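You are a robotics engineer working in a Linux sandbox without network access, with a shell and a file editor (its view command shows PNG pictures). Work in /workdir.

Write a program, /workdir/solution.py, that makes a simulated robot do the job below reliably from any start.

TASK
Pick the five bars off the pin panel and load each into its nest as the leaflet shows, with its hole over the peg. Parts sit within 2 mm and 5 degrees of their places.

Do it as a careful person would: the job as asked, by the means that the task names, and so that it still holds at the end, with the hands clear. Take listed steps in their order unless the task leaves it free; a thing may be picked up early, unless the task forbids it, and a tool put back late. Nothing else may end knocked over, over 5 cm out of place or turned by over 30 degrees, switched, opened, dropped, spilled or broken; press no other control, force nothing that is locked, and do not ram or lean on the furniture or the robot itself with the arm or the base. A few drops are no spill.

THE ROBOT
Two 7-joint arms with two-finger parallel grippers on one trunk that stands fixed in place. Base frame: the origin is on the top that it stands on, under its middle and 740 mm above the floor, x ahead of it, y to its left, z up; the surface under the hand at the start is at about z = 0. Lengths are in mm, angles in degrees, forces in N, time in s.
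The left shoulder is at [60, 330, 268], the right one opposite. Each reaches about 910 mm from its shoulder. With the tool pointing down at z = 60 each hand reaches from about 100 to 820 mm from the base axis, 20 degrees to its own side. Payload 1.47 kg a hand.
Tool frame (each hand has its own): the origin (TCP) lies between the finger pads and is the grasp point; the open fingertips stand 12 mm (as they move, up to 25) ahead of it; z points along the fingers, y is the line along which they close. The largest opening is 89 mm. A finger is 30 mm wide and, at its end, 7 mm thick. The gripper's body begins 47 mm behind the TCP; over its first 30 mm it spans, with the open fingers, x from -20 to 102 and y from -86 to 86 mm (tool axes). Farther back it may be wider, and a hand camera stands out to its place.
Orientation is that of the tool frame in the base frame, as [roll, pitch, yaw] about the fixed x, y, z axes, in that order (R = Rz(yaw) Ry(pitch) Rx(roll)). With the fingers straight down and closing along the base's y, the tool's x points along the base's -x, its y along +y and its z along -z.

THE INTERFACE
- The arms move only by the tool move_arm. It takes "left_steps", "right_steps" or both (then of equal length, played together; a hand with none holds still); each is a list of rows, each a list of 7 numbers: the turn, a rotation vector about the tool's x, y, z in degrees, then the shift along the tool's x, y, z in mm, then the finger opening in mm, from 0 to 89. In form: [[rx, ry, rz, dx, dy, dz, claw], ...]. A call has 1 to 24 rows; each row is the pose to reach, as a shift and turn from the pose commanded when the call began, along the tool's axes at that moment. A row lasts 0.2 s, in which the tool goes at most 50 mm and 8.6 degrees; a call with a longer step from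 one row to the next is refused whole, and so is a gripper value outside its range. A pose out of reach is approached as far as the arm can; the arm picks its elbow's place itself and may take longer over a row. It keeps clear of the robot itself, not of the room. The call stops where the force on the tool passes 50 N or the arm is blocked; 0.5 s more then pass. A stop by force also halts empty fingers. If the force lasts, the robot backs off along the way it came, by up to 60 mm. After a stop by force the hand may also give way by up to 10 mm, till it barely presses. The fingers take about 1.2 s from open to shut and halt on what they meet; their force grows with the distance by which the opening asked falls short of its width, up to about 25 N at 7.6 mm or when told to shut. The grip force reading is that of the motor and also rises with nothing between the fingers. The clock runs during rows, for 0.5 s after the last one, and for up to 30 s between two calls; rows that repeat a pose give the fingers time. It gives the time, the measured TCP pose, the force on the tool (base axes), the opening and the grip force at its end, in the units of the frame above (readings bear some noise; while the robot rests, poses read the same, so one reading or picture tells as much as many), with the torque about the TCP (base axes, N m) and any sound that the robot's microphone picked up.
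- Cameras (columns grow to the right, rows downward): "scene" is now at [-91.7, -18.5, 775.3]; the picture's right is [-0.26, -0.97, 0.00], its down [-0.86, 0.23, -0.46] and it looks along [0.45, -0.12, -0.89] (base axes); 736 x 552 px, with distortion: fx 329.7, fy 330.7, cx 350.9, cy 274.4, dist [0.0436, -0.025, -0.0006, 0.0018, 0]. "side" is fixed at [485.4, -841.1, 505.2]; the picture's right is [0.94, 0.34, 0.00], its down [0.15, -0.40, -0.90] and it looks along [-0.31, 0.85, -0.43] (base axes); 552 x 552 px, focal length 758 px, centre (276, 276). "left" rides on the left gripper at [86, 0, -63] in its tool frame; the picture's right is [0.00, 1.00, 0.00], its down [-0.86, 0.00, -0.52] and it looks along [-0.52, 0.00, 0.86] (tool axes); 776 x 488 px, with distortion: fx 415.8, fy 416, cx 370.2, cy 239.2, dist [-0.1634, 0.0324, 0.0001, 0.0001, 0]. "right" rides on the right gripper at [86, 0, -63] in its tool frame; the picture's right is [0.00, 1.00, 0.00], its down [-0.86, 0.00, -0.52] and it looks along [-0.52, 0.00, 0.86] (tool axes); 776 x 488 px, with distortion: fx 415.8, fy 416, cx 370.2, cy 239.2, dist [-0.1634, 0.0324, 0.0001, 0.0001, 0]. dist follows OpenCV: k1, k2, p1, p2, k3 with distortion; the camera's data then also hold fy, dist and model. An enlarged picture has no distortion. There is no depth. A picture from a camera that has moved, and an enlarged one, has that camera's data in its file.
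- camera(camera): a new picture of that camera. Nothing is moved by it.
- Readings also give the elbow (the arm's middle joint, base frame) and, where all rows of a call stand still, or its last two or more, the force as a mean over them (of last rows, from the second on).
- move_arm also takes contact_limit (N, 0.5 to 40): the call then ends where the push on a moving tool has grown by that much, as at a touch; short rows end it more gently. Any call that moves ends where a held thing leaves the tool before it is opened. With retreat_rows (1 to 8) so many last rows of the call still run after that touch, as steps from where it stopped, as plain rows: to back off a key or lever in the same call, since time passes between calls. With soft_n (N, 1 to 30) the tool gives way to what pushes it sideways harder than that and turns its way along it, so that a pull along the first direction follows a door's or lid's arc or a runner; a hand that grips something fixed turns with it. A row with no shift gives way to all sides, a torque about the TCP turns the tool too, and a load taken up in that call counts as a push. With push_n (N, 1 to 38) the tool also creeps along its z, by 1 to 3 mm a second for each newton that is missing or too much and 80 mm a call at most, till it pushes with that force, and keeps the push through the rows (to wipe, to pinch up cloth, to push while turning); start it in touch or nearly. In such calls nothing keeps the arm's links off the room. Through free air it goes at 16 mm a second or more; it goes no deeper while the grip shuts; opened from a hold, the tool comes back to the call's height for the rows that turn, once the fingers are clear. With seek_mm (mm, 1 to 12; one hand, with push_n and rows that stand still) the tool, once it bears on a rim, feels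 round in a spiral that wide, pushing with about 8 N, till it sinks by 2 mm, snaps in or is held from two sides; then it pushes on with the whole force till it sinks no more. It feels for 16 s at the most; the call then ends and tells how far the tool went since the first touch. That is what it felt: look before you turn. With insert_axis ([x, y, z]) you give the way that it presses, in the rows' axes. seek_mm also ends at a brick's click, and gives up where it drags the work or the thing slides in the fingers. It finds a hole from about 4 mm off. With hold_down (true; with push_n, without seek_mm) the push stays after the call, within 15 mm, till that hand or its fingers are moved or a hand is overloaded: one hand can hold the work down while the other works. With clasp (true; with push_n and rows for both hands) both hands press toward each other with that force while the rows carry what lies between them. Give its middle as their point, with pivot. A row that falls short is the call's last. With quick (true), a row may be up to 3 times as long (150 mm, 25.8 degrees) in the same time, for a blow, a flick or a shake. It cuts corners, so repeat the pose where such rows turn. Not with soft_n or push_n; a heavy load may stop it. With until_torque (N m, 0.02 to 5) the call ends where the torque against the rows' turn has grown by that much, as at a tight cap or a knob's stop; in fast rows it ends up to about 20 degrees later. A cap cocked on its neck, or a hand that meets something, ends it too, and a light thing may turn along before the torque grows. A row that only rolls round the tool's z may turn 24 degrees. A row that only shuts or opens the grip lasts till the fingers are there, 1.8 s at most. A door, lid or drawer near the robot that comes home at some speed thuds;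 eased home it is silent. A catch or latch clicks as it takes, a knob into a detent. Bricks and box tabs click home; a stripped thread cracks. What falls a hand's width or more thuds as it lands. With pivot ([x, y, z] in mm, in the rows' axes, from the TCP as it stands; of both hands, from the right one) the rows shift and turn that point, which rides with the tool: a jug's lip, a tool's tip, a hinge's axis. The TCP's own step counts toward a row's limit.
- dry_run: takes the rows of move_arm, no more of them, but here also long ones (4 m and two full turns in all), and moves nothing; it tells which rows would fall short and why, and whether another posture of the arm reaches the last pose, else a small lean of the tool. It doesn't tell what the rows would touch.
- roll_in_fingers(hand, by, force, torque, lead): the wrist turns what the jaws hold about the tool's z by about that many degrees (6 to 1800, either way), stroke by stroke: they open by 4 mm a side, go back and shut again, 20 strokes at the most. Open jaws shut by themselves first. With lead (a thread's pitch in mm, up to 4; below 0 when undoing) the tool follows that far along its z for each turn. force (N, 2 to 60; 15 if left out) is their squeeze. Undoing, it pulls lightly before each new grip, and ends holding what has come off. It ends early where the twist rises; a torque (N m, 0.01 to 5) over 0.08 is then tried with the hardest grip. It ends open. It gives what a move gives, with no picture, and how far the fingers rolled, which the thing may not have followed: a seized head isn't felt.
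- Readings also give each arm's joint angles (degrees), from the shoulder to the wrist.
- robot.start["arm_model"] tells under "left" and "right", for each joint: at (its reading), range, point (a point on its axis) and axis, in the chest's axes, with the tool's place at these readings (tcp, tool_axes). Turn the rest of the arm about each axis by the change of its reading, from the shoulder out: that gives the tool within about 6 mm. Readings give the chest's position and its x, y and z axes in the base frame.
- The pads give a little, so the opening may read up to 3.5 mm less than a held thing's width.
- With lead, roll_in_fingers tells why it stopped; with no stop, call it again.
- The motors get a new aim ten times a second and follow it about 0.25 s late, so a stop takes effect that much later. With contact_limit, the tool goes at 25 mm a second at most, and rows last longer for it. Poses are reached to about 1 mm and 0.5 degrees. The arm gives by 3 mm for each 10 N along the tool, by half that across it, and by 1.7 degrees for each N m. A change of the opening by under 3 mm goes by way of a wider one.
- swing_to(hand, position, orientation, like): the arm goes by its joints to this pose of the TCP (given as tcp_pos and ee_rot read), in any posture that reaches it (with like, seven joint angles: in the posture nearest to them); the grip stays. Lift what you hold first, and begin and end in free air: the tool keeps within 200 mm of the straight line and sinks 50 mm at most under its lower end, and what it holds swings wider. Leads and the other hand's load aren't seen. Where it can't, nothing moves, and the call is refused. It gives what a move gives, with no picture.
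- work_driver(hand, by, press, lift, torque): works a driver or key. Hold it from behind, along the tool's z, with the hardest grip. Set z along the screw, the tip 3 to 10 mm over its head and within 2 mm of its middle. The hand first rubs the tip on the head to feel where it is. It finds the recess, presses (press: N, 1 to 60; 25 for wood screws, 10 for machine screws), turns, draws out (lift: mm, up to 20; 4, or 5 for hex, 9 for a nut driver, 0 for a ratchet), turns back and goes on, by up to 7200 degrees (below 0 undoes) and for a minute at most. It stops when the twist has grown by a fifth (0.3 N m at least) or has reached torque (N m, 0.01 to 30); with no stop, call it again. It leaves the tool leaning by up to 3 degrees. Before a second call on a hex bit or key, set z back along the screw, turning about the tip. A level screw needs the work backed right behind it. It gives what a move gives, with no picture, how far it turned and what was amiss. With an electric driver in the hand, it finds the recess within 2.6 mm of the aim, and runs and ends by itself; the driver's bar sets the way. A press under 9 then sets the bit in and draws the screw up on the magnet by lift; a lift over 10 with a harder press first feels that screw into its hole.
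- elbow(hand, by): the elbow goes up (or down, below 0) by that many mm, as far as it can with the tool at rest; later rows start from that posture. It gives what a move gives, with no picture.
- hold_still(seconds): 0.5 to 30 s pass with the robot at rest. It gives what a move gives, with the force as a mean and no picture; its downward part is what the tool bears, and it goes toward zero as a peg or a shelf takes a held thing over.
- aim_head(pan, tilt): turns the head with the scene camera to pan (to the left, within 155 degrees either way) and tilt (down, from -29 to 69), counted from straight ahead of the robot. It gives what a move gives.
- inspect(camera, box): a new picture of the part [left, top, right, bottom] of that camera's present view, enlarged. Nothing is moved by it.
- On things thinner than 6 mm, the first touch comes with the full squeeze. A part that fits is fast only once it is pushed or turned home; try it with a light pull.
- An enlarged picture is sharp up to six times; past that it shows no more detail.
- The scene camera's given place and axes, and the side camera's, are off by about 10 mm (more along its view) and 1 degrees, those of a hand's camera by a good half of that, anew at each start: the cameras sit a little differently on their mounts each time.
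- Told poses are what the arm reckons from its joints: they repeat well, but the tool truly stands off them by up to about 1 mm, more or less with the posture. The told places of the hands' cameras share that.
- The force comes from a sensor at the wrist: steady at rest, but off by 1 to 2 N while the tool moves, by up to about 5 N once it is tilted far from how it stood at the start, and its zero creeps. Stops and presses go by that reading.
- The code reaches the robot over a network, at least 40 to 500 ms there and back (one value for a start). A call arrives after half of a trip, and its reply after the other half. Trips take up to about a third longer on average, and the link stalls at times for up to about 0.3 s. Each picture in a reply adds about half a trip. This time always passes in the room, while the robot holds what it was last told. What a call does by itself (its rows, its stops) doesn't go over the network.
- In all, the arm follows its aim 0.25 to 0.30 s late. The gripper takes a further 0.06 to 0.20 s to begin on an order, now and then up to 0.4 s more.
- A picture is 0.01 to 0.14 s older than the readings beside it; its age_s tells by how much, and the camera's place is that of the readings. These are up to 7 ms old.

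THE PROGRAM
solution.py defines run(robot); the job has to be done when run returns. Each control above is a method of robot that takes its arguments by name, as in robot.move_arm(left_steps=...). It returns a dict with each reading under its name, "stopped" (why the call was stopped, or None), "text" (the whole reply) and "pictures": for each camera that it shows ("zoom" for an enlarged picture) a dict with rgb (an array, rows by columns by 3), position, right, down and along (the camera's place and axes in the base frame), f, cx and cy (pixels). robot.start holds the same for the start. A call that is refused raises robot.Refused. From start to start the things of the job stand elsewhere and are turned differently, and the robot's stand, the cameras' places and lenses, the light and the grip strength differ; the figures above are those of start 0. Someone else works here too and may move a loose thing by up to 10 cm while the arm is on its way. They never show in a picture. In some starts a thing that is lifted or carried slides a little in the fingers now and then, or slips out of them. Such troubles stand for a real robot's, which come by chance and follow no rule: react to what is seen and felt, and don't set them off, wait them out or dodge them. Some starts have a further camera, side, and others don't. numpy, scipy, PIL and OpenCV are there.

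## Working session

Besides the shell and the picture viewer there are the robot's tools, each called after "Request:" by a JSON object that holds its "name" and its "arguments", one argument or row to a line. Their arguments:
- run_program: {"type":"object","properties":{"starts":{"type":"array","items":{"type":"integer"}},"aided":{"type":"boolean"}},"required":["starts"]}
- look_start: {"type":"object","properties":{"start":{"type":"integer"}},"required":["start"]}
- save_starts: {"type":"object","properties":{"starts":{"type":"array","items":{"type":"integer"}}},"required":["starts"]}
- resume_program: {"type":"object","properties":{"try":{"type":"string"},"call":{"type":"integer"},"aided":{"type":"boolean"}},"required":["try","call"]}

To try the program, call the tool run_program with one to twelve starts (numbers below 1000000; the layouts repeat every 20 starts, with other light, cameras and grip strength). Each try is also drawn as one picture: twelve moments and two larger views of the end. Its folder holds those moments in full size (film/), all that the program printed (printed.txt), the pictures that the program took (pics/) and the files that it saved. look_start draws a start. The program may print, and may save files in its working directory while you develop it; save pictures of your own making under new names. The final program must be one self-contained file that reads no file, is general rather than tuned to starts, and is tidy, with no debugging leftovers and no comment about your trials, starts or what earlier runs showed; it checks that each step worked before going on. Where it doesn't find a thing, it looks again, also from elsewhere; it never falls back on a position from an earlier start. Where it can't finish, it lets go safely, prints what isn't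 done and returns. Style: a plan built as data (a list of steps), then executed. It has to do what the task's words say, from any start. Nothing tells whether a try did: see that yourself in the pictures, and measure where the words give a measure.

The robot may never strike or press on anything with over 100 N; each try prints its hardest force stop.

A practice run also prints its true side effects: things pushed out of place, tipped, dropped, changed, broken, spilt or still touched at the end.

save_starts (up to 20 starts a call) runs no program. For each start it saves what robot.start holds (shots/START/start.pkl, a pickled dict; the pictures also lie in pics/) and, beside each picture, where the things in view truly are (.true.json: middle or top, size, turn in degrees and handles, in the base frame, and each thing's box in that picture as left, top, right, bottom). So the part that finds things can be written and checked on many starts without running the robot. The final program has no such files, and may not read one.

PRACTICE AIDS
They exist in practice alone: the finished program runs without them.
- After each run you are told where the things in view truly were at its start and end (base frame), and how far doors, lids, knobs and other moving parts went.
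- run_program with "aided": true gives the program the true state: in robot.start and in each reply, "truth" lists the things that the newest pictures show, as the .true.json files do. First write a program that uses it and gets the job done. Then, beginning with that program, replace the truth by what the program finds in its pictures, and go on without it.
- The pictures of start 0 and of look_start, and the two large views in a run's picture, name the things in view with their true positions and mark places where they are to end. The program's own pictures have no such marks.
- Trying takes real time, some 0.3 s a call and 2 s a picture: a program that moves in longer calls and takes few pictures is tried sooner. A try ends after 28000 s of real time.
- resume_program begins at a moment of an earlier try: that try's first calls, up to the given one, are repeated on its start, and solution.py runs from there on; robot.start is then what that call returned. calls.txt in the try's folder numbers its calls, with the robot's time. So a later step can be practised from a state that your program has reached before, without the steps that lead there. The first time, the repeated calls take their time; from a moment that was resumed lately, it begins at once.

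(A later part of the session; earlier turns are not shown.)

```bash
cd /workdir && cat src/40_bars.py
```

```text
# ---------------------------------------------------------------- bars in pictures

HALF_TURN = frame(yaw=180)
RESTING_HEIGHTS = BAR_HALF[2] + np.array([0, PANEL_TOP, REST_TOP, NEST_FLOOR])
# How far off the guess of a bar's pose may be: along and about its x, y and z.
LYING, FALLEN, TILTED = (4, 2, 3, 1, 6, 3), (4, 2, 6, 6, 12, 3), (1, 1, 1, 1, 2, 1)
SLID, HELD = (1.5, 1.2, 0.05, 0.1, 0.1, 1.2), (2, 0.4, 2, 0.7, 3, 0.7)
SLIDES = np.array([(x, 0, z, 0, pitch, 0) for x, z, pitch in product(range(-15, 16), range(-7, 8), np.arange(-30, 31, 1.5))])
# Against the panel's grey: the logarithms of red and of blue over green, and the share of its brightness.
LOOKS = {"red": (1.05, -0.08, 0.45), "brass": (0.15, -0.65, 0.8), "blue": (-0.58, 0.65, 0.45),
         "black": (-0.03, 0.03, 0.33), "steel": (-0.04, 0.0, 1.0)}


def bar_edges():
    """Short pieces of a bar's edges and of its hole's rims: points, directions, and the faces they part."""
    (half_x, half_y, half_z), (ex, ey, ez) = BAR_HALF, np.eye(3)
    steps, pieces = np.linspace(-1, 1, 4)[:, None], []
    for up in (-1, 1):
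        for side in (-1, 1):
            pieces += [((x, side * half_y, up * half_z) + 4.2 * steps * ex, ex, up * ez * 13, side * ey * 6, 1.0)
                       for x in np.linspace(-28.5, 28.5, 6)]
            pieces += [((side * half_x, y, up * half_z) + 2 * steps * ey, ey, up * ez * 13, side * ex * 6, 1.0)
                       for y in (-2.8, 2.8)]
        for angles in np.radians(np.arange(0, 360, 22.5)).reshape(4, 4, 1):
            out, round_ = np.cos(angles) * ex + np.sin(angles) * ey, np.cos(angles) * ey - np.sin(angles) * ex
            pieces.append(((HOLE_X, 0, up * half_z) + HOLE_RADIUS * out, round_, up * ez * 13, 0 * ez, 0.7))
    return (np.array([p[0] for p in pieces]), np.array([np.broadcast_to(p[1], (4, 3)) for p in pieces]),
            np.array([p[2:4] for p in pieces]), np.array([p[4] for p in pieces]))


EDGE_POINTS, EDGE_WAYS, EDGE_FACES, EDGE_WEIGHTS = bar_edges()
IS_RIM = ~EDGE_FACES[:, 1].any(1)


def strength(gradient):
    return np.log1p(np.sqrt(np.sum(gradient * gradient, axis=-1)) / 1.5)


def bar_guesses(view, middle, radius):
    """(score, pose) of the bar-like outlines whose top lies at the middle's height, within radius of it."""
    step, size = 1.3, 2 * round((radius + 45) / 1.3) + 1
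    grid = plane(frame(middle), radius + 45, radius + 45, step)
    photo = cv2.GaussianBlur(view.colours(grid), (0, 0), 0.6)
    usable = view.shows(grid) & (np.linalg.norm(grid - middle, axis=2) < radius)
    best, best_yaw = np.zeros((2, size, size), np.float32)

    def at(image, *places):
        return [np.roll(image, (-y, -x), (0, 1)) for x, y in places]

    for yaw in np.arange(0, 180, 4):
        turn = cv2.getRotationMatrix2D((size // 2, size // 2), float(yaw), 1)
        turned = cv2.warpAffine(photo, turn, (size, size))
        along, across = (cv2.Sobel(turned, -1, *order, scale=0.125) for order in ((1, 0), (0, 1)))
        sides = cv2.blur(cv2.dilate(strength(cv2.blur(across, (11, 1))), np.ones((3, 1))), (41, 1))
        ends = cv2.dilate(strength(cv2.blur(along, (1, 7))), np.ones((1, 5)))
        hole = cv2.dilate(strength(cv2.blur(turned, (3, 3)) - cv2.blur(turned, (9, 7))), np.ones((3, 3)))
        rough = cv2.blur(strength(np.abs(along) + np.abs(across)), (35, 5))
        sides, ends = at(sides, (0, -5), (0, 5)), at(ends, (-27, 0), (27, 0))
        score = (np.minimum(*sides) + 0.25 * sum(sides) + 0.3 * np.minimum(*ends) + 0.15 * sum(ends)
                 + 0.4 * np.maximum(*at(hole, (-21, 0), (21, 0))) - 2 * rough)
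        score = cv2.warpAffine(score, turn, (size, size), flags=cv2.WARP_INVERSE_MAP | cv2.INTER_LINEAR) * usable
        best_yaw[score > best] = yaw
        best = np.maximum(best, score)
    peaks = np.argwhere((best == cv2.dilate(best, np.ones((9, 9)))) & (best > 1.5))
    return [(best[r, c], frame(grid[r, c] - (0, 0, BAR_HALF[2]), best_yaw[r, c])) for r, c in peaks]


def edge_facing(view, bar):
    """From 0 to 1, how plainly each piece of edge is turned toward a view."""
    toward = unit(local(bar, view.pose[:3, 3]) - EDGE_POINTS.mean(1))
    widest = np.einsum("pfk,pk->pf", EDGE_FACES, toward).max(1) * view.scale(bar[:3, 3])
    return np.clip(widest / 2 - 0.5, 0, 1)


def edge_weights(view, bar):
    """How much each piece of edge counts in a view: nothing if it is turned away or hidden."""
    return EDGE_WEIGHTS * edge_facing(view, bar) * view.shows(put(bar, EDGE_POINTS)).all(1)


def seen_edges(view, bar):
    """Where the rounded edges appear to lie from a view's place, and which of them are the bar's outline."""
    toward = unit(local(bar, view.pose[:3, 3]) - EDGE_POINTS)
    faces = unit(EDGE_FACES)
    outward = faces.sum(1)[:, None]
    grazed = unit(np.cross(EDGE_WAYS, toward))
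    grazed *= np.sign(np.sum(grazed * outward, axis=2, keepdims=True))
    outline = np.einsum("pfk,pk->pf", faces, toward[:, 1]).prod(1) < 0
    bulge = np.where(outline[:, None, None], grazed, unit(outward))
    return EDGE_POINTS + EDGE_RADIUS * (bulge - outward), outline


def edge_strengths(view, bar, changes, used, blur):
    """For each change of a bar's pose, the contrast across the used pieces of edge, blurred by so many mm."""
    points = seen_edges(view, bar)[0][used]
    ways = unit(view.pixels(put(bar, points + 0.1 * EDGE_WAYS[used])) - view.pixels(put(bar, points)))
    turns = Rotation.from_rotvec(changes[:, 3:], degrees=True).as_matrix()
    moved = points.reshape(-1, 3) @ turns.transpose(0, 2, 1) + changes[:, None, :3]
    pixels = view.pixels(put(bar, moved)).astype(np.float32)
    right, down = (cv2.remap(image, pixels, None, cv2.INTER_CUBIC).reshape(len(changes), -1, 4, 3)
                   for image in view.gradients(blur * view.scale(bar[:3, 3])))
    return strength((down * ways[..., :1] - right * ways[..., 1:]).mean(2))


def edge_scores(views, bar, changes, blur, rims=True):
    scores = np.zeros(len(changes))
    for view in views:
        weight = edge_weights(view, bar) * np.where(IS_RIM, rims, np.where(seen_edges(view, bar)[1], 1.2, 0.5))
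        if weight.any():
            scores += edge_strengths(view, bar, changes, weight > 0, blur) @ weight[weight > 0]
    return scores


def fit_bar(views, guess, spread, rims=True):
    """The pose that lays a bar's edges best on the pictures'. spread: how far off the guess may be."""
    random, spread = np.random.default_rng(0), np.asarray(spread, float)
    bar = guess
    scatter = np.diag(spread ** 2)
    for blur, rounds in ((1.2, 5), (0.7, 6), (0.35, 8)):
        so_far, mean = between(guess, bar), np.zeros(6)
        scatter += np.diag(np.minimum(spread, blur * np.array([0.4, 0.4, 0.6, 3, 1.3, 0.8])) ** 2)
        for _ in range(rounds):
            draws = mean + random.standard_normal((250, 6)) @ np.linalg.cholesky(scatter).T
            scores = edge_scores(views, bar, draws, blur, rims) - 0.2 * np.sum(((so_far + draws) / spread) ** 2, axis=1)
            best = draws[np.argsort(-scores)[:25]]
            scatter = 0.25 * scatter + 0.75 * (best - mean).T @ (best - mean) / len(best)
            mean = best.mean(0)
        bar = bar @ small(mean)
    return bar


def edge_sightings(view, bar, reach):
    """For points on a bar's edges: the pixel of the nearest sharp edge, the way across it, and how sure that is."""
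    points, outline = seen_edges(view, bar)
    used = ((edge_facing(view, bar) > 0.5)[:, None] & view.shows(put(bar, points))).ravel()
    points, ways, outline = points.reshape(-1, 3)[used], EDGE_WAYS.reshape(-1, 3)[used], np.repeat(outline, 4)[used]
    scale, pixels = view.scale(bar[:3, 3]), view.pixels(put(bar, points))
    along = view.pixels(put(bar, points + 0.25 * ways)) - pixels
    across = unit(along) @ [[0, 1], [-1, 0]]
    offsets = np.linspace(-1, 1, 31) * max(reach * scale, 2.5)
    grid = (pixels[:, None, None] + along[:, None, None] * np.arange(-2, 3)[:, None, None]
            + across[:, None, None] * offsets[:, None]).astype(np.float32)
    right, down = (cv2.remap(image, grid.reshape(-1, 31, 2), None, cv2.INTER_CUBIC).reshape(-1, 5, 31, 3).mean(1)
                   for image in view.gradients(0.8))
    contrast = np.linalg.norm(right * across[:, None, :1] + down * across[:, None, 1:], axis=2)
    rows, peak = np.arange(len(points)), (contrast * np.hanning(35)[2:-2])[:, 1:-1].argmax(1) + 1
    offset = offsets[peak] + (offsets[1] - offsets[0]) * summit(*(contrast[rows, peak + k] for k in (-1, 0, 1)))
    blur = np.hypot(0.3 + 1.5 / (contrast[rows, peak] + 0.1), np.where(outline, 0.01, 0.15) * scale)
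    return points, pixels + across * offset[:, None], across / blur[:, None]


def polish_bar(views, guess, spread):
    """Refine a bar's pose, from within half a mm, by measuring its edges to a fraction of a pixel."""
    views = [view for view in views if (edge_weights(view, guess) > 0.3).any()]
    change = np.zeros(6)

    def misfit(change):
        bar = guess @ small(change)
        off = np.concatenate([[]] + [np.sum((view.pixels(put(bar, points)) - pixels) * across, axis=1)
                                     for view, (points, pixels, across) in zip(views, sightings)])
        return np.r_[change / spread, np.sign(off) * np.sqrt(np.log1p(off * off))]

    for reach in (0.7, 0.45, 0.3):
        sightings = [edge_sightings(view, guess @ small(change), reach) for view in views]
        change = least_squares(misfit, change, x_scale=spread, max_nfev=20).x
    return guess @ small(change)


def best_of(views, bars, changes, blur):
    """Of all these changes to each of these poses, the outcome whose edges show best."""
    scores = np.array([edge_scores(views, bar, changes, blur) for bar in bars])
    which, change = np.unravel_index(scores.argmax(), scores.shape)
    return bars[which] @ small(changes[change])


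def settle_bar(views, guess, spread):
    """Fit a guess that may be shifted along its length, and may have the hole at either end."""
    bar = fit_bar(views, guess, spread, rims=False)
    slides = np.outer(np.arange(-20, 20.1, 0.5), np.eye(6)[0])
    return fit_bar(views, best_of(views, [bar, bar @ HALF_TURN], slides, 0.7), np.minimum(spread, (1.5, 1, 1.5, 2, 2, 1)))


def rested(views, bar):
    """A fitted bar's pose, laid exactly level if it is about level on the bench, the panel, a cradle or a nest."""
    height = min(RESTING_HEIGHTS, key=lambda height: abs(height - bar[2, 3]))
    if abs(height - bar[2, 3]) < 2.5 and abs(bar[2, 0]) < 0.07 and abs(bar[2, 1]) < 0.2:
        return track_bar(views, frame((*bar[:2, 3], height), heading(bar)))
    return polish_bar(views, bar, TILTED)


def track_bar(views, bar):
    """Fit a bar that can only have slid on what it lies on."""
    return polish_bar(views, fit_bar(views, bar, SLID), SLID)


def fit_held_bar(views, guess):
    """Fit a bar that is between the fingers, about at the guess or else slid and tipped from there."""
    return polish_bar(views, fit_bar(views, guess, (0.4, 0.2, 0.2, 0.2, 0.3, 0.2)), HELD)


def support(views, bar):
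    """The share of a bar's outline, as far as it is in view, at whose upper or lower edge a picture has one."""
    sharp, shown = 0.0, 0.0
    for view in views:
        used = (edge_weights(view, bar) > 0.5) & ~IS_RIM
        if used.any():
            on, *beside = edge_strengths(view, bar, np.outer([0, -1.5, 1.5], [1, 1, 0, 0, 0, 0]), used, 0.5)
            found = np.zeros(len(used))
            found[used] = np.clip((on - np.mean(beside, axis=0)) / 0.5, 0, 1)
            sharp += found.reshape(2, -1).max(0).sum()
            shown += used.reshape(2, -1).any(0).sum()
    return sharp / max(shown, 8)


def hole_evidence(views, bar):
    """How much more the colours vary at the hole's place than at the same place at the other end."""
    ratios = []
    for view in views:
        up = np.sign(local(bar, view.pose[:3, 3])[2]) * BAR_HALF[2]
        grids = [plane(bar @ frame((x, 0, up)), 4, 4, 0.5) for x in (HOLE_X, -HOLE_X)]
        patches = [cv2.GaussianBlur(view.colours(grid), (0, 0), 1.2)[view.shows(grid)] for grid in grids]
        if min(map(len, patches)) > 150:
            hole, plain = (patch.var(0).sum() + 2 for patch in patches)
            ratios.append(0.5 * np.log(hole / plain))
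    return np.mean(ratios) if ratios else 0.0


def is_bar(views, bar):
    return support(views, bar) > 0.72 and hole_evidence(views, bar) > 0.6


def colour_misfits(views, strip, white):
    """How unlike each of the bars' colours a strip of points looks. Glare pales, so the fullest view counts."""
    seen = np.array([np.median(view.colours(strip)[view.shows(strip)], axis=0) + 1
                     for view in views if view.shows(strip).mean() > 0.3]) / white
    tints = np.log(seen[:, [0, 2]] / seen[:, [1]])
    looks = np.r_[tints[np.linalg.norm(tints, axis=1).argmax()], 0.5 * np.log(seen.mean(1).min())]
    return {colour: np.linalg.norm(looks - (*tint, 0.5 * np.log(shade))) for colour, (*tint, shade) in LOOKS.items()}


def match_colours(misfits, colours):
    """Which of the seen things each of these colours is, for those that fit any."""
    table = np.array([[misfit[colour] for misfit in misfits] for colour in colours]).reshape(len(colours), -1)
    return {colours[i]: j for i, j in zip(*linear_sum_assignment(np.minimum(table, 0.6) ** 2)) if table[i, j] < 0.55}
```

```bash
cd /workdir && cat src/50_bench.py src/60_arm.py
```

```text
# ---------------------------------------------------------------- what is known of the bench

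class Bench:
    """The poses of the parts and bars, and how the hand camera truly sits on the tool."""

    TOOL_SLACK = np.array([0.4, 0.4, 0.4, 0.08, 0.08, 0.08])
    MOUNT_SLACK = np.array([6.0, 6.0, 6.0, 0.8, 0.8, 0.8])
    PART_SLACK = np.array([50.0, 50.0, 0.5, 10.0])

    def __init__(self):
        self.parts, self.bars = {}, {}
        self.mount_error = np.zeros(6)
        self.survey = []
        self.head_pan = 0.0
        self.white = np.ones(3)

    @property
    def mount(self):
        return CAMERA @ small(self.mount_error)

    def sight(self, view, names, reaches):
        """(part, point on it, pixel) of every mark that is found within its kind's reach."""
        sightings = []
        for name in names:
            for mark in PARTS[name].marks:
                if mark.kind in reaches:
                    pixel = sight_mark(view, self.parts[name] @ mark.pose, mark, reaches[mark.kind])
                    if pixel is not None:
                        sightings.append((name, mark.pose[:3, 3], pixel))
        return sightings

    def tie(self, view, calibrating=False):
        """Correct a hand picture's pose by the marks in it; when calibrating, the mount and parts too."""
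        names = [name for name in ("panel", "fixture") if name in self.parts]
        if calibrating and view not in self.survey:
            self.survey.append(view)
        for reaches in ({"disc": 22}, {"disc": 3, "screw": 2.5}) if calibrating else ({"disc": 3, "screw": 2},):
            view.sightings = self.sight(view, names, reaches)
            self.adjust(self.survey if calibrating else [view], names if calibrating else [])

    def adjust(self, views, free_parts):
        """Bundle adjustment of the views' poses and, if parts are free, of those and the mount."""
        shared = 6 + 4 * len(free_parts) if free_parts else 0
        start = np.concatenate(([self.mount_error] if shared else [])
                               + [np.r_[self.parts[n][:3, 3], heading(self.parts[n])] for n in free_parts]
                               + [view.slack for view in views])
        part_start = start[6:shared].reshape(-1, 4) * [1, 1, 0, 1]

        def unpack(x):
            placed = x[6:shared].reshape(-1, 4)
            parts = {**self.parts, **{n: frame(p[:3], p[3]) for n, p in zip(free_parts, placed)}}
            return (x[:6] if shared else self.mount_error), placed, parts, x[shared:].reshape(-1, 6)

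        def misfit(x):
            error, placed, parts, slacks = unpack(x)
            mount = CAMERA @ small(error)
            terms = [error / self.MOUNT_SLACK, (placed - part_start) / self.PART_SLACK, slacks / self.TOOL_SLACK]
            for view, slack in zip(views, slacks):
                if view.sightings:
                    points = [put(parts[name], point) for name, point, _ in view.sightings]
                    off = view.pixels(points, view.tool @ small(slack) @ mount) - [s[2] for s in view.sightings]
                    terms.append(off / 0.25 / (1 + (off / 0.5) ** 2) ** 0.25)
            return np.concatenate([term.ravel() for term in terms])

        self.mount_error, _, self.parts, slacks = unpack(least_squares(misfit, start, x_scale="jac", max_nfev=30).x)
        for view, slack in zip(views, slacks):
            view.slack, view.pose = slack, view.tool @ small(slack) @ self.mount

    def spans(self, name):
        """Whether the survey has seen marks at both ends of a part, so that no station is miscounted."""
        ys = [point[1] for view in self.survey for part, point, _ in view.sightings if part == name]
        return len(ys) >= 8 and min(ys) < -100 and max(ys) > 100

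    def fit_leaflet(self, view):
        """Set the leaflet's pose by its printed discs in this view; False if too few of them show."""
        for reach in (10, 3):
            sightings = self.sight(view, ["leaflet"], {"disc": reach})
            if len(sightings) < 6:
                return False
            points, pixels = (np.array([s[k] for s in sightings]) for k in (1, 2))
            pose = self.parts["leaflet"]
            fit = least_squares(lambda x: (view.pixels(put(frame((*x[:2], 0), x[2]), points)) - pixels).ravel(),
                                [*pose[:2, 3], heading(pose)], loss="soft_l1")
            self.parts["leaflet"] = frame((*fit.x[:2], 0), fit.x[2])
        return True

    def read_plan(self, view):
        """The nest of each colour, from the leaflet's drawing of the loaded fixture; None if it is unclear."""
        sheet, strips = self.parts["leaflet"] @ SHEET, []
        for y in PLAN_Y:
            pixel = sight_mark(view, sheet @ frame((PLAN_DISC_X, y, 0)), LEAFLET.marks[0], 4)
            strips.append(plane(sheet @ frame((PLAN_BAR_X, y, 0)), 8, 1.5, 0.5))
            if pixel is None or not view.shows(strips[-1]).all():
                return None
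        paper = put(self.parts["leaflet"], LEAFLET.light)
        white = 0.75 * np.median(view.colours(paper)[view.shows(paper)], axis=0)
        plan = match_colours([colour_misfits([view], strip, white) for strip in strips], list(LOOKS))
        return plan if len(plan) == len(LOOKS) else None

    def find_bars(self, views, middle, radius, tops, spread):
        """Note the poses of the missing bars that these views show near a place, with their tops at such heights."""
        missing = [colour for colour in LOOKS if colour not in self.bars]
        guesses = [guess for view, top in product(views, tops) for guess in bar_guesses(view, (*middle[:2], top), radius)]
        tried, found, misfits, matches = [], [], [], {}
        for _, guess in sorted(guesses, key=lambda guess: -guess[0]):
            if len(matches) == len(missing) or len(tried) >= 10 + len(missing):
                break
            if (self.is_taken(guess, found) or not self.could_lie(guess)
                    or any(np.linalg.norm(between(guess, other)) < 6 for other in tried)):
                continue
            tried.append(guess)
            bar = settle_bar(views, guess, spread)
            if is_bar(views, bar) and not self.is_taken(bar, found):
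                found.append(rested(views, bar))
                misfits.append(colour_misfits(views, plane(raised(bar, BAR_HALF[2]), 21, 2, 1.0), self.white))
                matches = match_colours(misfits, missing)
        self.bars.update({colour: found[k] for colour, k in matches.items()})

    def is_taken(self, pose, found):
        """Whether a pose lies along a bar that is known already."""
        ends = put(pose, [[-20, 0, 0], [20, 0, 0]])
        return any(np.all(np.abs(local(bar, ends)[:, :2]) < (60, 10)) for bar in [*self.bars.values(), *found])

    def could_lie(self, bar):
        """Whether a bar at about this pose would be neither sunk in the things nor afloat above them."""
        under = self.heights(put(bar, BAR_HULL))
        return under.min() - 7 < bar[2, 3] - BAR_HALF[2] < under.max() + 8

    def nest(self, number):
        return self.parts["fixture"] @ frame((0, STATIONS[number], NEST_FLOOR + BAR_HALF[2]))

    def free_cradles(self, colour):
        """The poses in which a bar could be laid on the panel's rests."""
        cradles = [self.parts["panel"] @ frame((x, y, REST_TOP + BAR_HALF[2]), yaw)
                   for x, y, yaw in product((0, -5, 5), STATIONS, (0, 180))]
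        others = [bar for other, bar in self.bars.items() if other != colour]
        return [cradle for cradle in cradles
                if not any(np.all(np.abs(local(cradle, put(bar, BAR_HULL))[:, :2]) < (39, 9), axis=1).any() for bar in others)]

    def heights(self, points, margin=0.0, without=None):
        """How high the things reach under these points, if each is grown sideways by margin."""
        groups = [(pose, PARTS[name].blocks) for name, pose in self.parts.items()]
        groups.append((frame(yaw=self.head_pan), MAST_BLOCKS))
        for colour, bar in self.bars.items():
            if colour != without:
                half_y, half_z = np.abs(bar[2, [2, 1]]) @ [[6.5, 3], [3, 6.5]]
                slope, run = bar[2, 0], np.sqrt(1 - bar[2, 0] ** 2)
                slices = [(x * run, 0, 7, half_y, half_z + x * slope + 7 * abs(slope)) for x in range(-28, 29, 14)]
                groups.append((frame(bar[:3, 3], heading(bar)), slices))
        top = np.zeros(points.shape[:-1])
        for pose, blocks in groups:
            x, y, _ = np.moveaxis(local(pose, points), -1, 0)
            left, right, near, far = y.max() + margin, y.min() - margin, x.min() - margin, x.max() + margin
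            for at_x, at_y, half_x, half_y, height in blocks:
                if near - half_x < at_x < far + half_x and right - half_y < at_y < left + half_y:
                    inside = (np.abs(x - at_x) < half_x + margin) & (np.abs(y - at_y) < half_y + margin)
                    top[inside] = np.maximum(top[inside], pose[2, 3] + height)
        if "leaflet" in self.parts:
            x, y, _ = np.moveaxis(local(self.parts["leaflet"], points), -1, 0)
            slope = np.minimum((x + margin + LEAFLET_BERTH) / np.tan(np.radians(SHEET_LEAN)), SHEET_HEIGHT)
            behind = (np.abs(y) < SHEET_HALF_WIDTH + margin + LEAFLET_BERTH) & (x < 200 + margin)
            top = np.where(behind, np.maximum(top, slope), top)
        return top

    def headroom(self, tools, points, margin, without=None):
        """For each tool pose, the least height of these tool points over the things."""
        tools = np.asarray(tools)
        placed = points @ tools[:, :3, :3].transpose(0, 2, 1) + tools[:, None, :3, 3]
        return (placed[..., 2] - self.heights(placed, margin, without)).min(1)


# ---------------------------------------------------------------- moving

def tool_yaw(pose):
    return np.degrees(np.arctan2(-pose[..., 0, 1], pose[..., 1, 1]))


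def in_rows(start, poses, step, turn=7.0):
    """These poses with enough others between them that no row is longer than step or turn."""
    rows = []
    for pose in poses:
        change = between(start, pose)
        count = max(1, int(np.ceil(max(np.linalg.norm(change[:3]) / step, np.linalg.norm(change[3:]) / turn) - 1e-6)))
        rows += [start @ small(change * k / count) for k in range(1, count + 1)]
        start = pose
    return rows


def arc(start, end, turn):
    """Poses along the straight line from start to end, while the tool turns by turn about the vertical."""
    level = [frame(yaw=-tool_yaw(pose)) @ pose for pose in (start, end)]
    tilt = between(*level) * [0, 0, 0, 1, 1, 1]
    shift = end[:3, 3] - start[:3, 3]
    count = int(np.ceil(max(np.linalg.norm(shift) / 28, np.hypot(turn, np.linalg.norm(tilt)) / 6.5, 1)))
    poses = []
    for share in np.arange(1, count + 1) / count:
        pose = frame(yaw=tool_yaw(start) + turn * share) @ level[0] @ small(tilt * share)
        pose[:3, 3] = start[:3, 3] + shift * share
        poses.append(pose)
    return poses


class Arm:
    """One arm. pose is where the tool reads; aim is where it was last told to be."""

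    def __init__(self, robot, side):
        self.robot, self.side = robot, side
        self.base = np.add(robot.start["arm_model"][side]["point"][0], robot.start["chest position"])
        self.read(robot.start)
        self.aim, self.opening = self.pose, self.gap

    def read(self, reply):
        self.pose = frame(reply[self.side + "_tcp_pos"], *reply[self.side + "_ee_rot"][::-1])
        self.gap = reply[self.side + "_finger_gap"]
        self.joints = reply[self.side + "_joint angles"]

    def steps(self, poses):
        rows, before = [], np.zeros(3)
        for pose in poses:
            shift, turn = np.split(between(self.aim, pose), 2)
            before = min(turn, turn - 360 * unit(turn), key=lambda way: np.linalg.norm(way - before))
            rows.append(np.r_[before, shift, self.opening].tolist())
        return {self.side + "_steps": rows}

    def move(self, poses, step=30.0, **options):
        """Go through the poses. Returns None, or why the arm stopped."""
        rows = in_rows(self.aim, poses, step)
        for first in range(0, len(rows), 24):
            batch = rows[first:first + 24]
            reply = self.robot.move_arm(**self.steps(batch), **options)
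            self.read(reply)
            off = between(batch[-1], self.pose)
            if reply["stopped"] or np.linalg.norm(off[:3]) > 4 or np.linalg.norm(off[3:]) > 2:
                self.aim = self.pose
                return reply["stopped"] or "the arm fell short"
            self.aim = batch[-1] @ small(0.15 * off)
        return None

    def grip(self, opening):
        self.opening = opening
        self.move([self.aim])

    def reaches(self, poses):
        picks = np.unique(np.linspace(0, len(poses) - 1, 24).round().astype(int))
        try:
            return "every row is in reach" in self.robot.dry_run(**self.steps([poses[k] for k in picks]))["text"]
        except self.robot.Refused:
            return False

    def swing(self, pose):
        """Go to a pose by the joints, into the posture with the elbow up. False if the arm cannot."""
        angles = Rotation.from_matrix(pose[:3, :3]).as_euler("xyz", degrees=True)
        upright = [float(self.bearing(pose)), -20, 0, 120, 0, 80, float(self.twist(pose))]
        try:
            reply = self.robot.swing_to(hand=self.side, position=pose[:3, 3].tolist(),
                                        orientation=angles.tolist(), like=upright)
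        except self.robot.Refused:
            return False
        self.read(reply)
        self.aim = self.pose
        return not reply["stopped"]

    def wrist_offset(self, pose):
        """Where the wrist stands from the arm's base, seen from above."""
        return pose[..., :2, 3] - WRIST_BEHIND * pose[..., :2, 2] - self.base[:2]

    def bearing(self, pose):
        return np.angle(self.wrist_offset(pose) @ [1, 1j], deg=True)

    def twist(self, pose):
        """The last joint's angle at a pose, with the elbow up."""
        return wrap(self.bearing(pose) - tool_yaw(pose) + 180)

    def is_easy(self, poses):
        """Which poses keep the wrist clear of the shoulder, and the elbow and last joint clear of their ends."""
        to_wrist = poses[:, :3, 3] - WRIST_BEHIND * poses[:, :3, 2] - self.base
        along = np.sum(to_wrist * poses[:, :3, 2], axis=1)
        span = np.hypot(np.sqrt(np.sum(to_wrist ** 2, axis=1) - along ** 2) - WRIST_OFFSET, along)
        return ((np.linalg.norm(to_wrist[:, :2], axis=1) > WRIST_ROOM - 6) & (span > TIGHTEST_FOLD)
                & (np.abs(self.twist(poses)) < EASY_TWIST + 6))

    def untwisted(self, pose):
        """The pose, turned about the vertical as far as it takes to keep the last joint from its end."""
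        excess = self.twist(pose) - np.clip(self.twist(pose), -EASY_TWIST, EASY_TWIST)
        return frame(pose[:3, 3], excess) @ frame(-pose[:3, 3]) @ pose

    def eased(self, pose, share=1.0):
        """The pose, tipped about the TCP as far as it takes to keep the wrist from the shoulder."""
        out = self.wrist_offset(pose)
        lack = np.clip((WRIST_ROOM - np.linalg.norm(out)) / WRIST_BEHIND, 0, 0.6)
        tip = small(np.r_[0, 0, 0, unit(np.array([-out[1], out[0], 0])) * np.degrees(np.arcsin(lack)) * share])
        eased = tip @ pose
        eased[:3, 3] = pose[:3, 3]
        return eased

    def turn_to(self, pose):
        """The turn about the vertical that leads to a pose without passing the last joint's end."""
        turn = wrap(tool_yaw(pose) - tool_yaw(self.aim))
        last_joint = self.joints[6] + wrap(self.bearing(pose) - self.bearing(self.aim)) - turn
        return turn + 360 * np.round((last_joint - self.twist(pose)) / 360)
```

```bash
cd /workdir && cat src/65_grips.py; cat dev/run_full.py dev/tail_rec.py dev/build.sh dev/ed.py
```

```text
# ---------------------------------------------------------------- choosing a grip

Transfer = namedtuple("Transfer", "grasp opening goal")
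OPENINGS = (22.0, 18.0)


def grasps_with(least_depth):
    """Tool poses in a bar's frame, the best first: deep, upright and at the middle.

    Both corners of each fingertip reach at least least_depth below the bar's top.
    """
    ranked = []
    for facing, lean, along, depth in product((0, 180), range(-18, 19, 3), np.arange(-21, 22, 1.5), (10, 7.5, 5, 4.2, 3.5)):
        if depth - FINGER_HALF_WIDTH * abs(np.tan(np.radians(lean))) >= least_depth:
            tool = pointing_down((along, 0, BAR_HALF[2] - depth), facing, lean) @ frame((0, 0, -fingertip(13)))
            ranked.append((abs(along) + 0.4 * abs(lean) + 20 / (depth - 2.5) + facing / 1000, tool))
    return np.array([tool for _, tool in sorted(ranked, key=lambda grasp: grasp[0])])


FIRM_GRASPS, ALL_GRASPS = grasps_with(1.5), grasps_with(-2)


def usable(bench, arm, colour, tools, opening, margin):
    """Which of these tool poses the arm takes with ease, with fingers and body clear of all other things."""
    fine = arm.is_easy(tools)
    for points, aside, above in ((finger_ends(opening), margin, 0.6), (hand_hull(opening), 4, 4)):
        if fine.any():
            fine[fine] = bench.headroom(tools[fine], points, aside, colour) > above
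    return fine


def choose_transfer(bench, arm, colour, nest):
    """How to take a bar and where to: its nest, or else a cradle from which it can be taken there."""
    def fitting(grasps, bar, opening, margin):
        return grasps[usable(bench, arm, colour, bar @ grasps, opening, margin)]

    bar = bench.bars[colour]
    cradles = sorted(bench.free_cradles(colour), key=lambda cradle: np.linalg.norm((cradle - bar)[:3, 3]) // 50)
    last_grasps = fitting(FIRM_GRASPS, nest, OPENINGS[-1], 1.6)
    for grasps, margins in ((FIRM_GRASPS, (2.6, 1.6)), (ALL_GRASPS, (1.6, 0.8))):
        takes = [(fitting(grasps, bar, opening, margin), opening, margin) for margin, opening in product(margins, OPENINGS)]
        for goal, (found, opening, margin) in product([nest] + cradles, takes):
            found = fitting(found, goal, opening, margin)
            if len(found) and (goal is nest or len(fitting(last_grasps, goal, OPENINGS[-1], 1.6))):
                return Transfer(found[0], opening, goal)
    return None


def run(robot):
    j=Job(robot); j.find_panel(); j.make_room(); j.overview(); j.read_leaflet(); j.calibrate(); j.find_bars()
    print(list(j.bench.bars))
    todo=sorted(j.plan,key=lambda c:-j.bench.bars[c][2,3] if c in j.bench.bars else 0)
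    for c in todo:
        try: j.load(c)
        except Setback as e: print('FAILED',e)
    j.rise(200)




import pickle as _pk
_JOBS = []
_init = Job.__init__
def _new(self, robot): _JOBS.append(self); _init(self, robot)
Job.__init__ = _new
class _Rec:
    def __init__(s, r): s._r = r; s.start = r.start; s.Refused = r.Refused; s.log = [('start', {}, s._pack(r.start))]; s.nd = 0
    def _pack(s, o):
        o = dict(o)
        o['pictures'] = {k: {**p, 'rgb': cv2.imencode('.png', p['rgb'])[1]} for k, p in o.get('pictures', {}).items()}
        if _JOBS and hasattr(_JOBS[0], 'bench'):
            b = _JOBS[0].bench; o['bench'] = dict(parts=dict(b.parts), bars=dict(b.bars), mount=b.mount_error.copy(), held=getattr(_JOBS[0], 'held', None), in_hand=getattr(_JOBS[0], 'in_hand', None))
        return o
    def __getattr__(s, n):
        def f(**kw):
            try: o = getattr(s._r, n)(**kw)
            except s.Refused as e:
                s.log.append((n, kw, str(e))); print('   [refused]', n, str(e)[:150]); raise
            s.log.append((n, kw, s._pack(o)))
            if n == 'dry_run' and 'every row' not in o['text']:
                s.nd += 1
                if s.nd < 3: print('   [dry %d]' % (len(s.log) - 1), o['text'][o['text'].find('('):][:110].replace('(1 is at the shoulder)',''))
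            elif n != 'dry_run': s.nd = 0
            if o.get('stopped') and 'as much as was asked' not in o['stopped']: print('   [stop %d]' % (len(s.log) - 1), o['stopped'][:200])
            return o
        return f
_run = run
def run(robot):
    global _R
    _R = r = _Rec(robot)
    np.set_printoptions(precision=2, suppress=True, linewidth=170)
    try: _run(r)
    finally:
        r.log.append(('end', {}, r._pack({})))
        _pk.dump(r.log, open('log.pkl', 'wb'))
cd /workdir && cat src/[0-9]*.py dev/run_full.py dev/tail_rec.py > solution.py && python -c "import ast;ast.parse(open('solution.py').read())"
def sub(path,a,b):
    path='/workdir/src/'+path
    s=open(path).read(); assert s.count(a)==1,(path,a,s.count(a)); open(path,'w').write(s.replace(a,b))
```

```bash
cd /workdir && cat src/70_job.py
```

```text
# ---------------------------------------------------------------- the job

CARRY_HEIGHT, OVER_LEAFLET, SWING_HEIGHT = 112.0, 330.0, 360.0
GRIP_GATE, PLACE_GATE = 15.0, 11.5


class Job:
    def __init__(self, robot):
        self.robot = robot
        self.arm, self.spare = Arm(robot, "right"), Arm(robot, "left")
        self.bench = Bench()
        self.plan, self.last_seen = {}, {}
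        self.held, self.in_hand = None, None

    # -- looking

    def look(self, box=None, calibrating=False):
        """A picture of the hand camera, tied to the marks that it shows."""
        if box is None:
            picture = self.robot.camera(camera="right")["pictures"]["right"]
        else:
            picture = self.robot.inspect(camera="right", box=[int(v) for v in box])["pictures"]["zoom"]
        view = View(picture)
        view.tool = view.told @ np.linalg.inv(CAMERA)
        view.tool[:3, 3] = self.arm.pose[:3, 3]
        view.pose = view.tool @ self.bench.mount
        view.mask_fingers(self.bench.mount, self.arm.gap)
        self.bench.tie(view, calibrating)
        return view

    def viewpoint(self, target, yaw, slant, distance):
        """Tool pose that shows the target clear of the fingers, along a line slant off the vertical."""
        pose = self.arm.eased(pointing_down(target, yaw, 20 - slant))
        for _ in range(2):
            in_view = put(pose @ CAMERA, distance * unit(np.array([0, -0.2, 1])))
            pose = self.arm.eased(frame(target - in_view) @ pose)
        return pose

    def look_at(self, target, yaw, slant, distance, **how):
        """Go where the target can be seen and take a picture; None if no such place is in reach."""
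        for more_slant, farther in ((0, 0), (0, 50), (12, 50), (-12, 100)):
            if self.travel(self.viewpoint(target, yaw, slant + more_slant, distance + farther)):
                return self.look(**how)
        return None

    # -- travelling

    def is_free(self, poses):
        opening = max(self.arm.gap, self.arm.opening)
        points = np.r_[hand_hull(opening), finger_ends(opening)]
        if self.held:
            points = np.r_[points, put(self.in_hand, BAR_HULL)]
        if "leaflet" not in self.bench.parts:
            return min(put(pose, points)[:, 2].min() for pose in poses) > SHEET_HEIGHT + 10
        return self.bench.headroom(poses, points, 6, self.held).min() > 4

    def routes(self, goal):
        """Ways to a pose: up, across with a turn, and down; the low and direct ones first."""
        start = self.arm.aim
        lowest = CARRY_HEIGHT if "leaflet" in self.bench.parts else OVER_LEAFLET
        middle = self.bench.parts["panel"][:3, 3] if "panel" in self.bench.parts else start[:3, 3]
        turn = self.arm.turn_to(goal)
        for floor in (lowest, lowest + 70, OVER_LEAFLET + 20):
            top, over = (raised(pose, max(0, floor - pose[2, 3])) for pose in (start, goal))
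            ways = [[(over, turn)]]
            if abs(turn) > 40:
                for spot in (top[:3, 3], (*middle[:2], floor), over[:3, 3]):
                    before, after = top.copy(), over.copy()
                    before[:3, 3] = after[:3, 3] = spot
                    ways.append([(before, 0), (after, turn), (over, 0)])
                ways.insert(1, ways.pop(0))
            for way in ways:
                across = [top]
                for pose, by in way:
                    if np.linalg.norm(between(across[-1], pose)) > 0.01 or by:
                        across += arc(across[-1], pose, by)
                across = [self.arm.eased(pose, min(1, k / 3, (len(across) - 1 - k) / 3)) for k, pose in enumerate(across)]
                if self.is_free(across):
                    yield across[int(floor <= start[2, 3]):] + [goal] * int(floor > goal[2, 3] or len(across) == 1)

    def travel(self, goal, then=()):
        """Go to a pose by a clear route from which the poses in then are in reach. False if there is none."""
        for tried, route in enumerate(self.routes(goal)):
            if self.arm.reaches(route + list(then)):
                self.go(route)
                return True
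            if tried >= 7:
                break
        return False

    def go(self, poses, **options):
        """Move through poses. With a contact limit, tells whether a touch ended the move."""
        stop = self.arm.move(poses, **options)
        if self.held and self.arm.gap < 4:
            self.lose()
        if stop and not ("contact_limit" in options and "as much as was asked" in stop):
            raise Setback(stop)
        return bool(stop)

    def rise(self, height=CARRY_HEIGHT):
        if self.arm.aim[2, 3] < height - 1:
            self.go([raised(self.arm.aim, height - self.arm.aim[2, 3])], step=12)

    def close_in(self, tool, view):
        """Bring the tool truly to a pose, by how far off it reads in this view.

        The joints stick a little, but alike whenever they come the same way. So the tool always
        comes from above, and does so again with its aim corrected until it is there.
        """
        arm, wanted = self.arm, tool @ np.linalg.inv(small(view.slack))
        for _ in range(4):
            miss = between(wanted, arm.pose)
            if np.linalg.norm(miss[:2]) < 0.35 and abs(miss[2]) < 1 and np.linalg.norm(miss[3:]) < 0.9:
                break
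            self.go([raised(wanted, 7), raised(wanted, 3), wanted], step=9)
            arm.aim = frame(arm.pose[:3, 3] - arm.aim[:3, 3]) @ arm.aim
        return wanted

    def lower(self, gate, by, limit):
        """Go straight down from a pose until something is touched. Returns how far down the tool came."""
        goal = frame(gate[:3, 3] - self.arm.aim[:3, 3]) @ self.arm.aim
        self.go([raised(goal, -by)], step=1.0, contact_limit=limit)
        return gate[2, 3] - self.arm.pose[2, 3]

    # -- steps of the survey

    def find_panel(self):
        """Find the pin panel roughly with the head camera, turning the head if it is not in view."""
        picture = self.robot.start["pictures"]["scene"]
        for pan in (None, 0, -40, 40, -80, 80):
            if pan is not None:
                self.robot.aim_head(pan=pan, tilt=62)
                picture = self.robot.camera(camera="scene")["pictures"]["scene"]
            panel = find_parts(View(picture)).get("panel")
            if panel is not None:
                self.bench.parts["panel"] = panel
                return
        raise Setback("the pin panel is not in view")

    def make_room(self):
        """Turn the mast's bracket square to the panel and park the left hand high and aside."""
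        panel, spare = self.bench.parts["panel"], self.spare
        self.bench.head_pan = float(np.clip(heading(panel), -150, 150))
        self.robot.aim_head(pan=self.bench.head_pan, tilt=62)
        spots = [spare.base + (300 * np.cos(a), 300 * np.sin(a), 0) for a in np.radians(np.arange(30, -70, -5))]
        depth = max(300, local(panel, spare.aim[:3, 3])[0])
        spot = next((p for p in spots if local(panel, p)[0] < depth), spots[-1])
        lifted = raised(spare.aim, max(0, OVER_LEAFLET + 30 - spare.aim[2, 3]))
        parked = spare.aim.copy()
        parked[:3, 3] = (*spot[:2], 470)
        spare.move([lifted, parked], step=40)
        if spare.pose[2, 3] < OVER_LEAFLET:
            raise Setback("the left hand is still in the way")

    def unwind(self, pose):
        """Swing to a pose high over the bench, which leaves the arm in its plain elbow-up posture."""
        self.go([raised(self.arm.aim, max(0, SWING_HEIGHT - self.arm.aim[2, 3]))])
        return self.arm.swing(raised(pose, max(0, SWING_HEIGHT - pose[2, 3])))

    def overview(self):
        """From above the leaflet's height, find the panel, the fixture and the leaflet."""
        bench, arm = self.bench, self.arm
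        panel = bench.parts.pop("panel")
        arm.opening = WIDE_OPEN
        for x, y, lean in ((60, -150, 15), (60, -280, 15), (60, 0, 12), (120, -170, 5), (110, -400, 20), (60, 200, 12)):
            pose = arm.eased(arm.untwisted(pointing_down(put(panel, (x, y, SWING_HEIGHT)), heading(panel), lean)))
            if not (self.travel(pose) if bench.survey else self.unwind(pose)):
                continue
            view = self.look()
            for name, pose in find_parts(view).items():
                if is_new(name, pose, bench.parts):
                    bench.parts[name] = pose
            bench.tie(view, calibrating=True)
            if len(bench.parts) == len(PARTS):
                return
        missing = [name for name in PARTS if name not in bench.parts]
        bench.parts.setdefault("panel", panel)
        raise Setback("not found: " + ", ".join(missing))

    def read_leaflet(self):
        """Read from the leaflet's drawing which bar belongs in which nest."""
        bench, arm = self.bench, self.arm
        for x, y, lean in ((20, -70, 4), (0, -130, 0), (40, -10, 8)):
            leaflet = bench.parts["leaflet"]
            if not self.travel(arm.eased(arm.untwisted(pointing_down(put(leaflet, (x, y, SWING_HEIGHT)), heading(leaflet), lean)))):
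                continue
            view = self.look()
            bench.parts["leaflet"] = find_parts(view).get("leaflet", leaflet)
            if not bench.fit_leaflet(view):
                continue
            drawing = view.pixels(put(bench.parts["leaflet"] @ SHEET, lattice([0, 120], [0, -205], [0])))
            zoom = self.look(box=np.clip(np.r_[drawing.min(0), drawing.max(0)], 0, np.tile(view.size, 2)))
            zoom.pose = view.pose @ np.linalg.inv(view.told) @ zoom.told
            self.plan, self.leaflet_view = bench.read_plan(zoom), view
            if self.plan:
                bench.survey.append(view)
                return
        raise Setback("the leaflet could not be read")

    def calibrate(self):
        """See panel and fixture from both sides, which fixes their poses and the camera's mount."""
        bench = self.bench
        self.arm.opening = 22
        for name, side, y, slant in (("panel", 0, 0, 2), ("fixture", 0, 0, 4), ("fixture", 180, 0, 26),
                                     ("panel", 180, -55, 24), ("panel", 180, 55, 14)):
            part = bench.parts[name]
            place = put(part, (-10, y, 30)), heading(part) + side, slant, 225
            if abs(self.arm.twist(self.viewpoint(*place))) < EASY_TWIST:
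                self.look_at(*place, calibrating=True)
        if not (bench.spans("panel") and bench.spans("fixture")):
            raise Setback("the marks on the panel and the fixture could not be confirmed")
        bench.fit_leaflet(self.leaflet_view)

    def find_bars(self):
        """Find the five bars in the survey's pictures of the panel."""
        bench = self.bench
        panel = bench.parts["panel"]
        views = [view for view in bench.survey if view.pose[2, 3] < SWING_HEIGHT and view.shows(put(panel, [[0, 0, 30]]))[0]]
        grey = put(panel, PANEL.light)
        bench.white = np.median(np.concatenate([view.colours(grey)[view.shows(grey)] for view in views]), axis=0)
        bench.find_bars(views, panel[:3, 3], 170, [34], LYING)
        for colour in LOOKS:
            self.last_seen[colour] = bench.bars.get(colour, panel)[:3, 3]

    # -- keeping track of the bars

    def forget(self, colour):
        self.last_seen[colour] = self.bench.bars.pop(colour)[:3, 3]

    def lose(self):
        colour, self.held = self.held, None
        self.last_seen[colour] = self.arm.pose[:3, 3]
        raise Setback(f"the {colour} bar has left the fingers")

    def search(self, colour):
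        """Look for a bar round where it was last, then on the panel and fixture, then farther out."""
        bench, last = self.bench, self.last_seen[colour] * (1, 1, 0)
        spots = [last] + sorted((put(bench.parts[name], (0, y, 0)) for name in ("panel", "fixture") for y in (-80, 80)),
                                key=lambda spot: np.linalg.norm(spot - last))
        spots += [last + 150 * np.array([np.cos(a), np.sin(a), 0]) for a in np.radians(np.arange(0, 360, 60))]
        self.arm.opening = WIDE_OPEN
        for spot in spots:
            yaw = self.arm.bearing(frame(spot)) + 180
            places = [put(frame(spot, yaw), (0, side, 25)) for side in (-45, 45)]
            views = [view for place, slant in zip(places, (24, 12)) if (view := self.look_at(place, yaw, slant, 240))]
            if views:
                bench.find_bars(views, spot, 125, [6, 20, 34, 52], FALLEN)
            if colour in bench.bars:
                return
        raise Setback(f"the {colour} bar is not to be seen")

    def refit(self, colour, views):
        """Measure a bar afresh where it is thought to be; if it is not there, it counts as missing."""
        bar = track_bar(views, self.bench.bars[colour])
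        print('   refit', colour, between(self.bench.bars[colour], bar), round(support(views, bar), 2), round(hole_evidence(views, bar), 2))
        if not is_bar(views, bar):
            self.forget(colour)
            raise Setback(f"the {colour} bar is not where it was")
        self.bench.bars[colour] = bar

    def look_in_hand(self):
        """Measure how the bar sits between the fingers. Returns the picture of the surroundings."""
        view = self.look()
        whole = view.from_tool(self.bench.mount)
        corners = whole.pixels(put(self.in_hand, BAR_HULL))
        zoom = self.look(box=np.clip(np.r_[corners.min(0) - 25, corners.max(0) + 25], 0, np.tile(view.size, 2)))
        near = [whole, zoom.from_tool(self.bench.mount)]
        bar = fit_held_bar(near, self.in_hand)
        print('   hand', self.held, between(self.in_hand, bar), round(support(near, bar), 2), round(hole_evidence(near, bar), 2), view.slack)
        if not is_bar(near, bar):
            raise Setback(f"the {self.held} bar cannot be made out in the fingers")
        self.in_hand = bar
        return view

    def is_seated(self, colour):
        if colour not in self.bench.bars:
            return False
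        off = between(self.bench.nest(self.plan[colour]), self.bench.bars[colour])
        return np.all(np.abs(off) < (1.8, 1.6, 1.6, 6, 2.5, 2.5))

    # -- handling

    def pick(self, colour):
        """Take a bar, measuring it twice on the way down. Returns where it is to go."""
        bench, arm = self.bench, self.arm
        transfer = choose_transfer(bench, arm, colour, bench.nest(self.plan[colour]))
        if transfer is None:
            raise Blocked(f"the fingers have no room at the {colour} bar")
        print('  pick', colour, 'z', round(bench.bars[colour][2, 3], 1), 'tip', put(transfer.grasp, [0, 0, 24.7]), 'lean', round(np.degrees(np.arcsin(transfer.grasp[0, 2]))), transfer.opening, 'to', transfer.goal[:3, 3])
        arm.opening, tool = transfer.opening, bench.bars[colour] @ transfer.grasp
        if not self.travel(raised(tool, 58), then=[tool]):
            raise Blocked(f"the {colour} bar is out of reach")
        views = []
        for _ in range(2):
            views.append(self.look())
            self.refit(colour, views)
            tool = bench.bars[colour] @ transfer.grasp
            if not usable(bench, arm, colour, tool[None], transfer.opening, 0.4)[0]:
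                raise Setback(f"the {colour} bar has shifted")
            gate = self.close_in(raised(tool, GRIP_GATE), views[-1])
        if self.lower(gate, GRIP_GATE, 5) < GRIP_GATE - 1.5:
            for other in [other for other, bar in bench.bars.items() if np.linalg.norm((bar - tool)[:2, 3]) < 80]:
                self.forget(other)
            raise Setback(f"the fingers met something beside the {colour} bar")
        arm.grip(0)
        off = between(np.linalg.inv(transfer.grasp), np.linalg.inv(arm.pose @ small(views[-1].slack)) @ bench.bars[colour])
        print('   grip', off, arm.gap)
        self.forget(colour)
        if not 10.5 < arm.gap < 14.5:
            raise Setback(f"the fingers closed to {arm.gap} mm on the {colour} bar")
        self.held, self.in_hand = colour, np.linalg.inv(transfer.grasp) @ small(off * (1, 0, 1, 0, 1, 0))
        self.go([raised(arm.aim, 16)], step=4)
        self.rise()
        return transfer.goal

    def tool_for(self, goal):
        """The tool's pose when the held bar is at a goal."""
        return goal @ np.linalg.inv(self.in_hand)

    def room_to_let_go(self, goal):
        """The widest opening with which the fingers can let the held bar go at a goal, if any."""
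        return next((o for o in OPENINGS if usable(self.bench, self.arm, self.held, self.tool_for(goal)[None], o, 0.4)[0]), None)

    def place(self, goal):
        """Lower the held bar into a nest or a cradle, and let it go once it is down."""
        arm, colour = self.arm, self.held
        if not self.travel(raised(self.tool_for(goal), 42), then=[self.tool_for(goal)]):
            raise Setback(f"the place for the {colour} bar is out of reach")
        view = self.look_in_hand()
        for nudge in (0, 0, 1.3, -1.3):
            above = raised(goal @ frame((nudge, 0, 0)), PLACE_GATE)
            for _ in range(3):
                opening, tool = self.room_to_let_go(goal), self.tool_for(above)
                if opening is None:
                    raise Setback(f"the {colour} bar sits too far off in the fingers")
                self.close_in(tool, view)
                view = self.look_in_hand()
                if np.linalg.norm(between(tool, self.tool_for(above))) < 1.5:
                    break
            gate = self.close_in(self.tool_for(above), view)
            down = self.lower(gate, PLACE_GATE + 2.5, 7)
            print('   down', round(down - PLACE_GATE, 1), between(gate, arm.pose))
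            if down > PLACE_GATE - 3:
                self.let_go(goal, opening)
                return
            self.go([raised(arm.aim, down + 3)], step=4)
        raise Setback(f"the {colour} bar does not go down into its place")

    def let_go(self, expected, opening):
        """Open, rise, and measure where the bar has come to lie."""
        colour, self.held = self.held, None
        self.bench.bars[colour] = expected
        self.arm.grip(opening)
        self.go([raised(self.arm.aim, 16)], step=4)
        self.rise(self.arm.aim[2, 3] + 34)
        self.refit(colour, [self.look()])

    def put_aside(self):
        """Set whatever is in the fingers down on the nearest bare spot of the bench, and rise."""
        arm = self.arm
        if self.held:
            self.rise()
            spots = sorted(lattice(*[np.arange(-240, 241, 20)] * 2, [0]), key=np.linalg.norm)
            tools = np.array([frame(spot - (0, 0, arm.aim[2, 3] - 30)) @ arm.aim for spot in spots])
            tools = tools[self.bench.headroom(tools, lattice(*[np.arange(-45, 46, 15)] * 2, [22]), 10) > 0]
            for tool in tools[usable(self.bench, arm, None, raised(tools, 10), 40, 10)][:40:8]:
                if self.travel(raised(tool, 45), then=[tool]):
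                    break
            self.go([raised(arm.aim, 20 - arm.aim[2, 3])], step=1.5, contact_limit=4)
            self.last_seen[self.held], self.held = arm.pose[:3, 3], None
        arm.grip(max(arm.opening, OPENINGS[0]))
        self.rise()

    def load(self, colour):
        """Bring a bar into its nest, by way of a cradle if it cannot be gripped well where it lies."""
        for _ in range(8):
            try:
                if colour not in self.bench.bars:
                    self.search(colour)
                if self.is_seated(colour):
                    return
                self.place(self.pick(colour))
            except Blocked:
                raise
            except Setback as setback:
                print(f"{setback}; trying again")
                self.put_aside()
        raise Setback(f"the {colour} bar is not in its nest")
```

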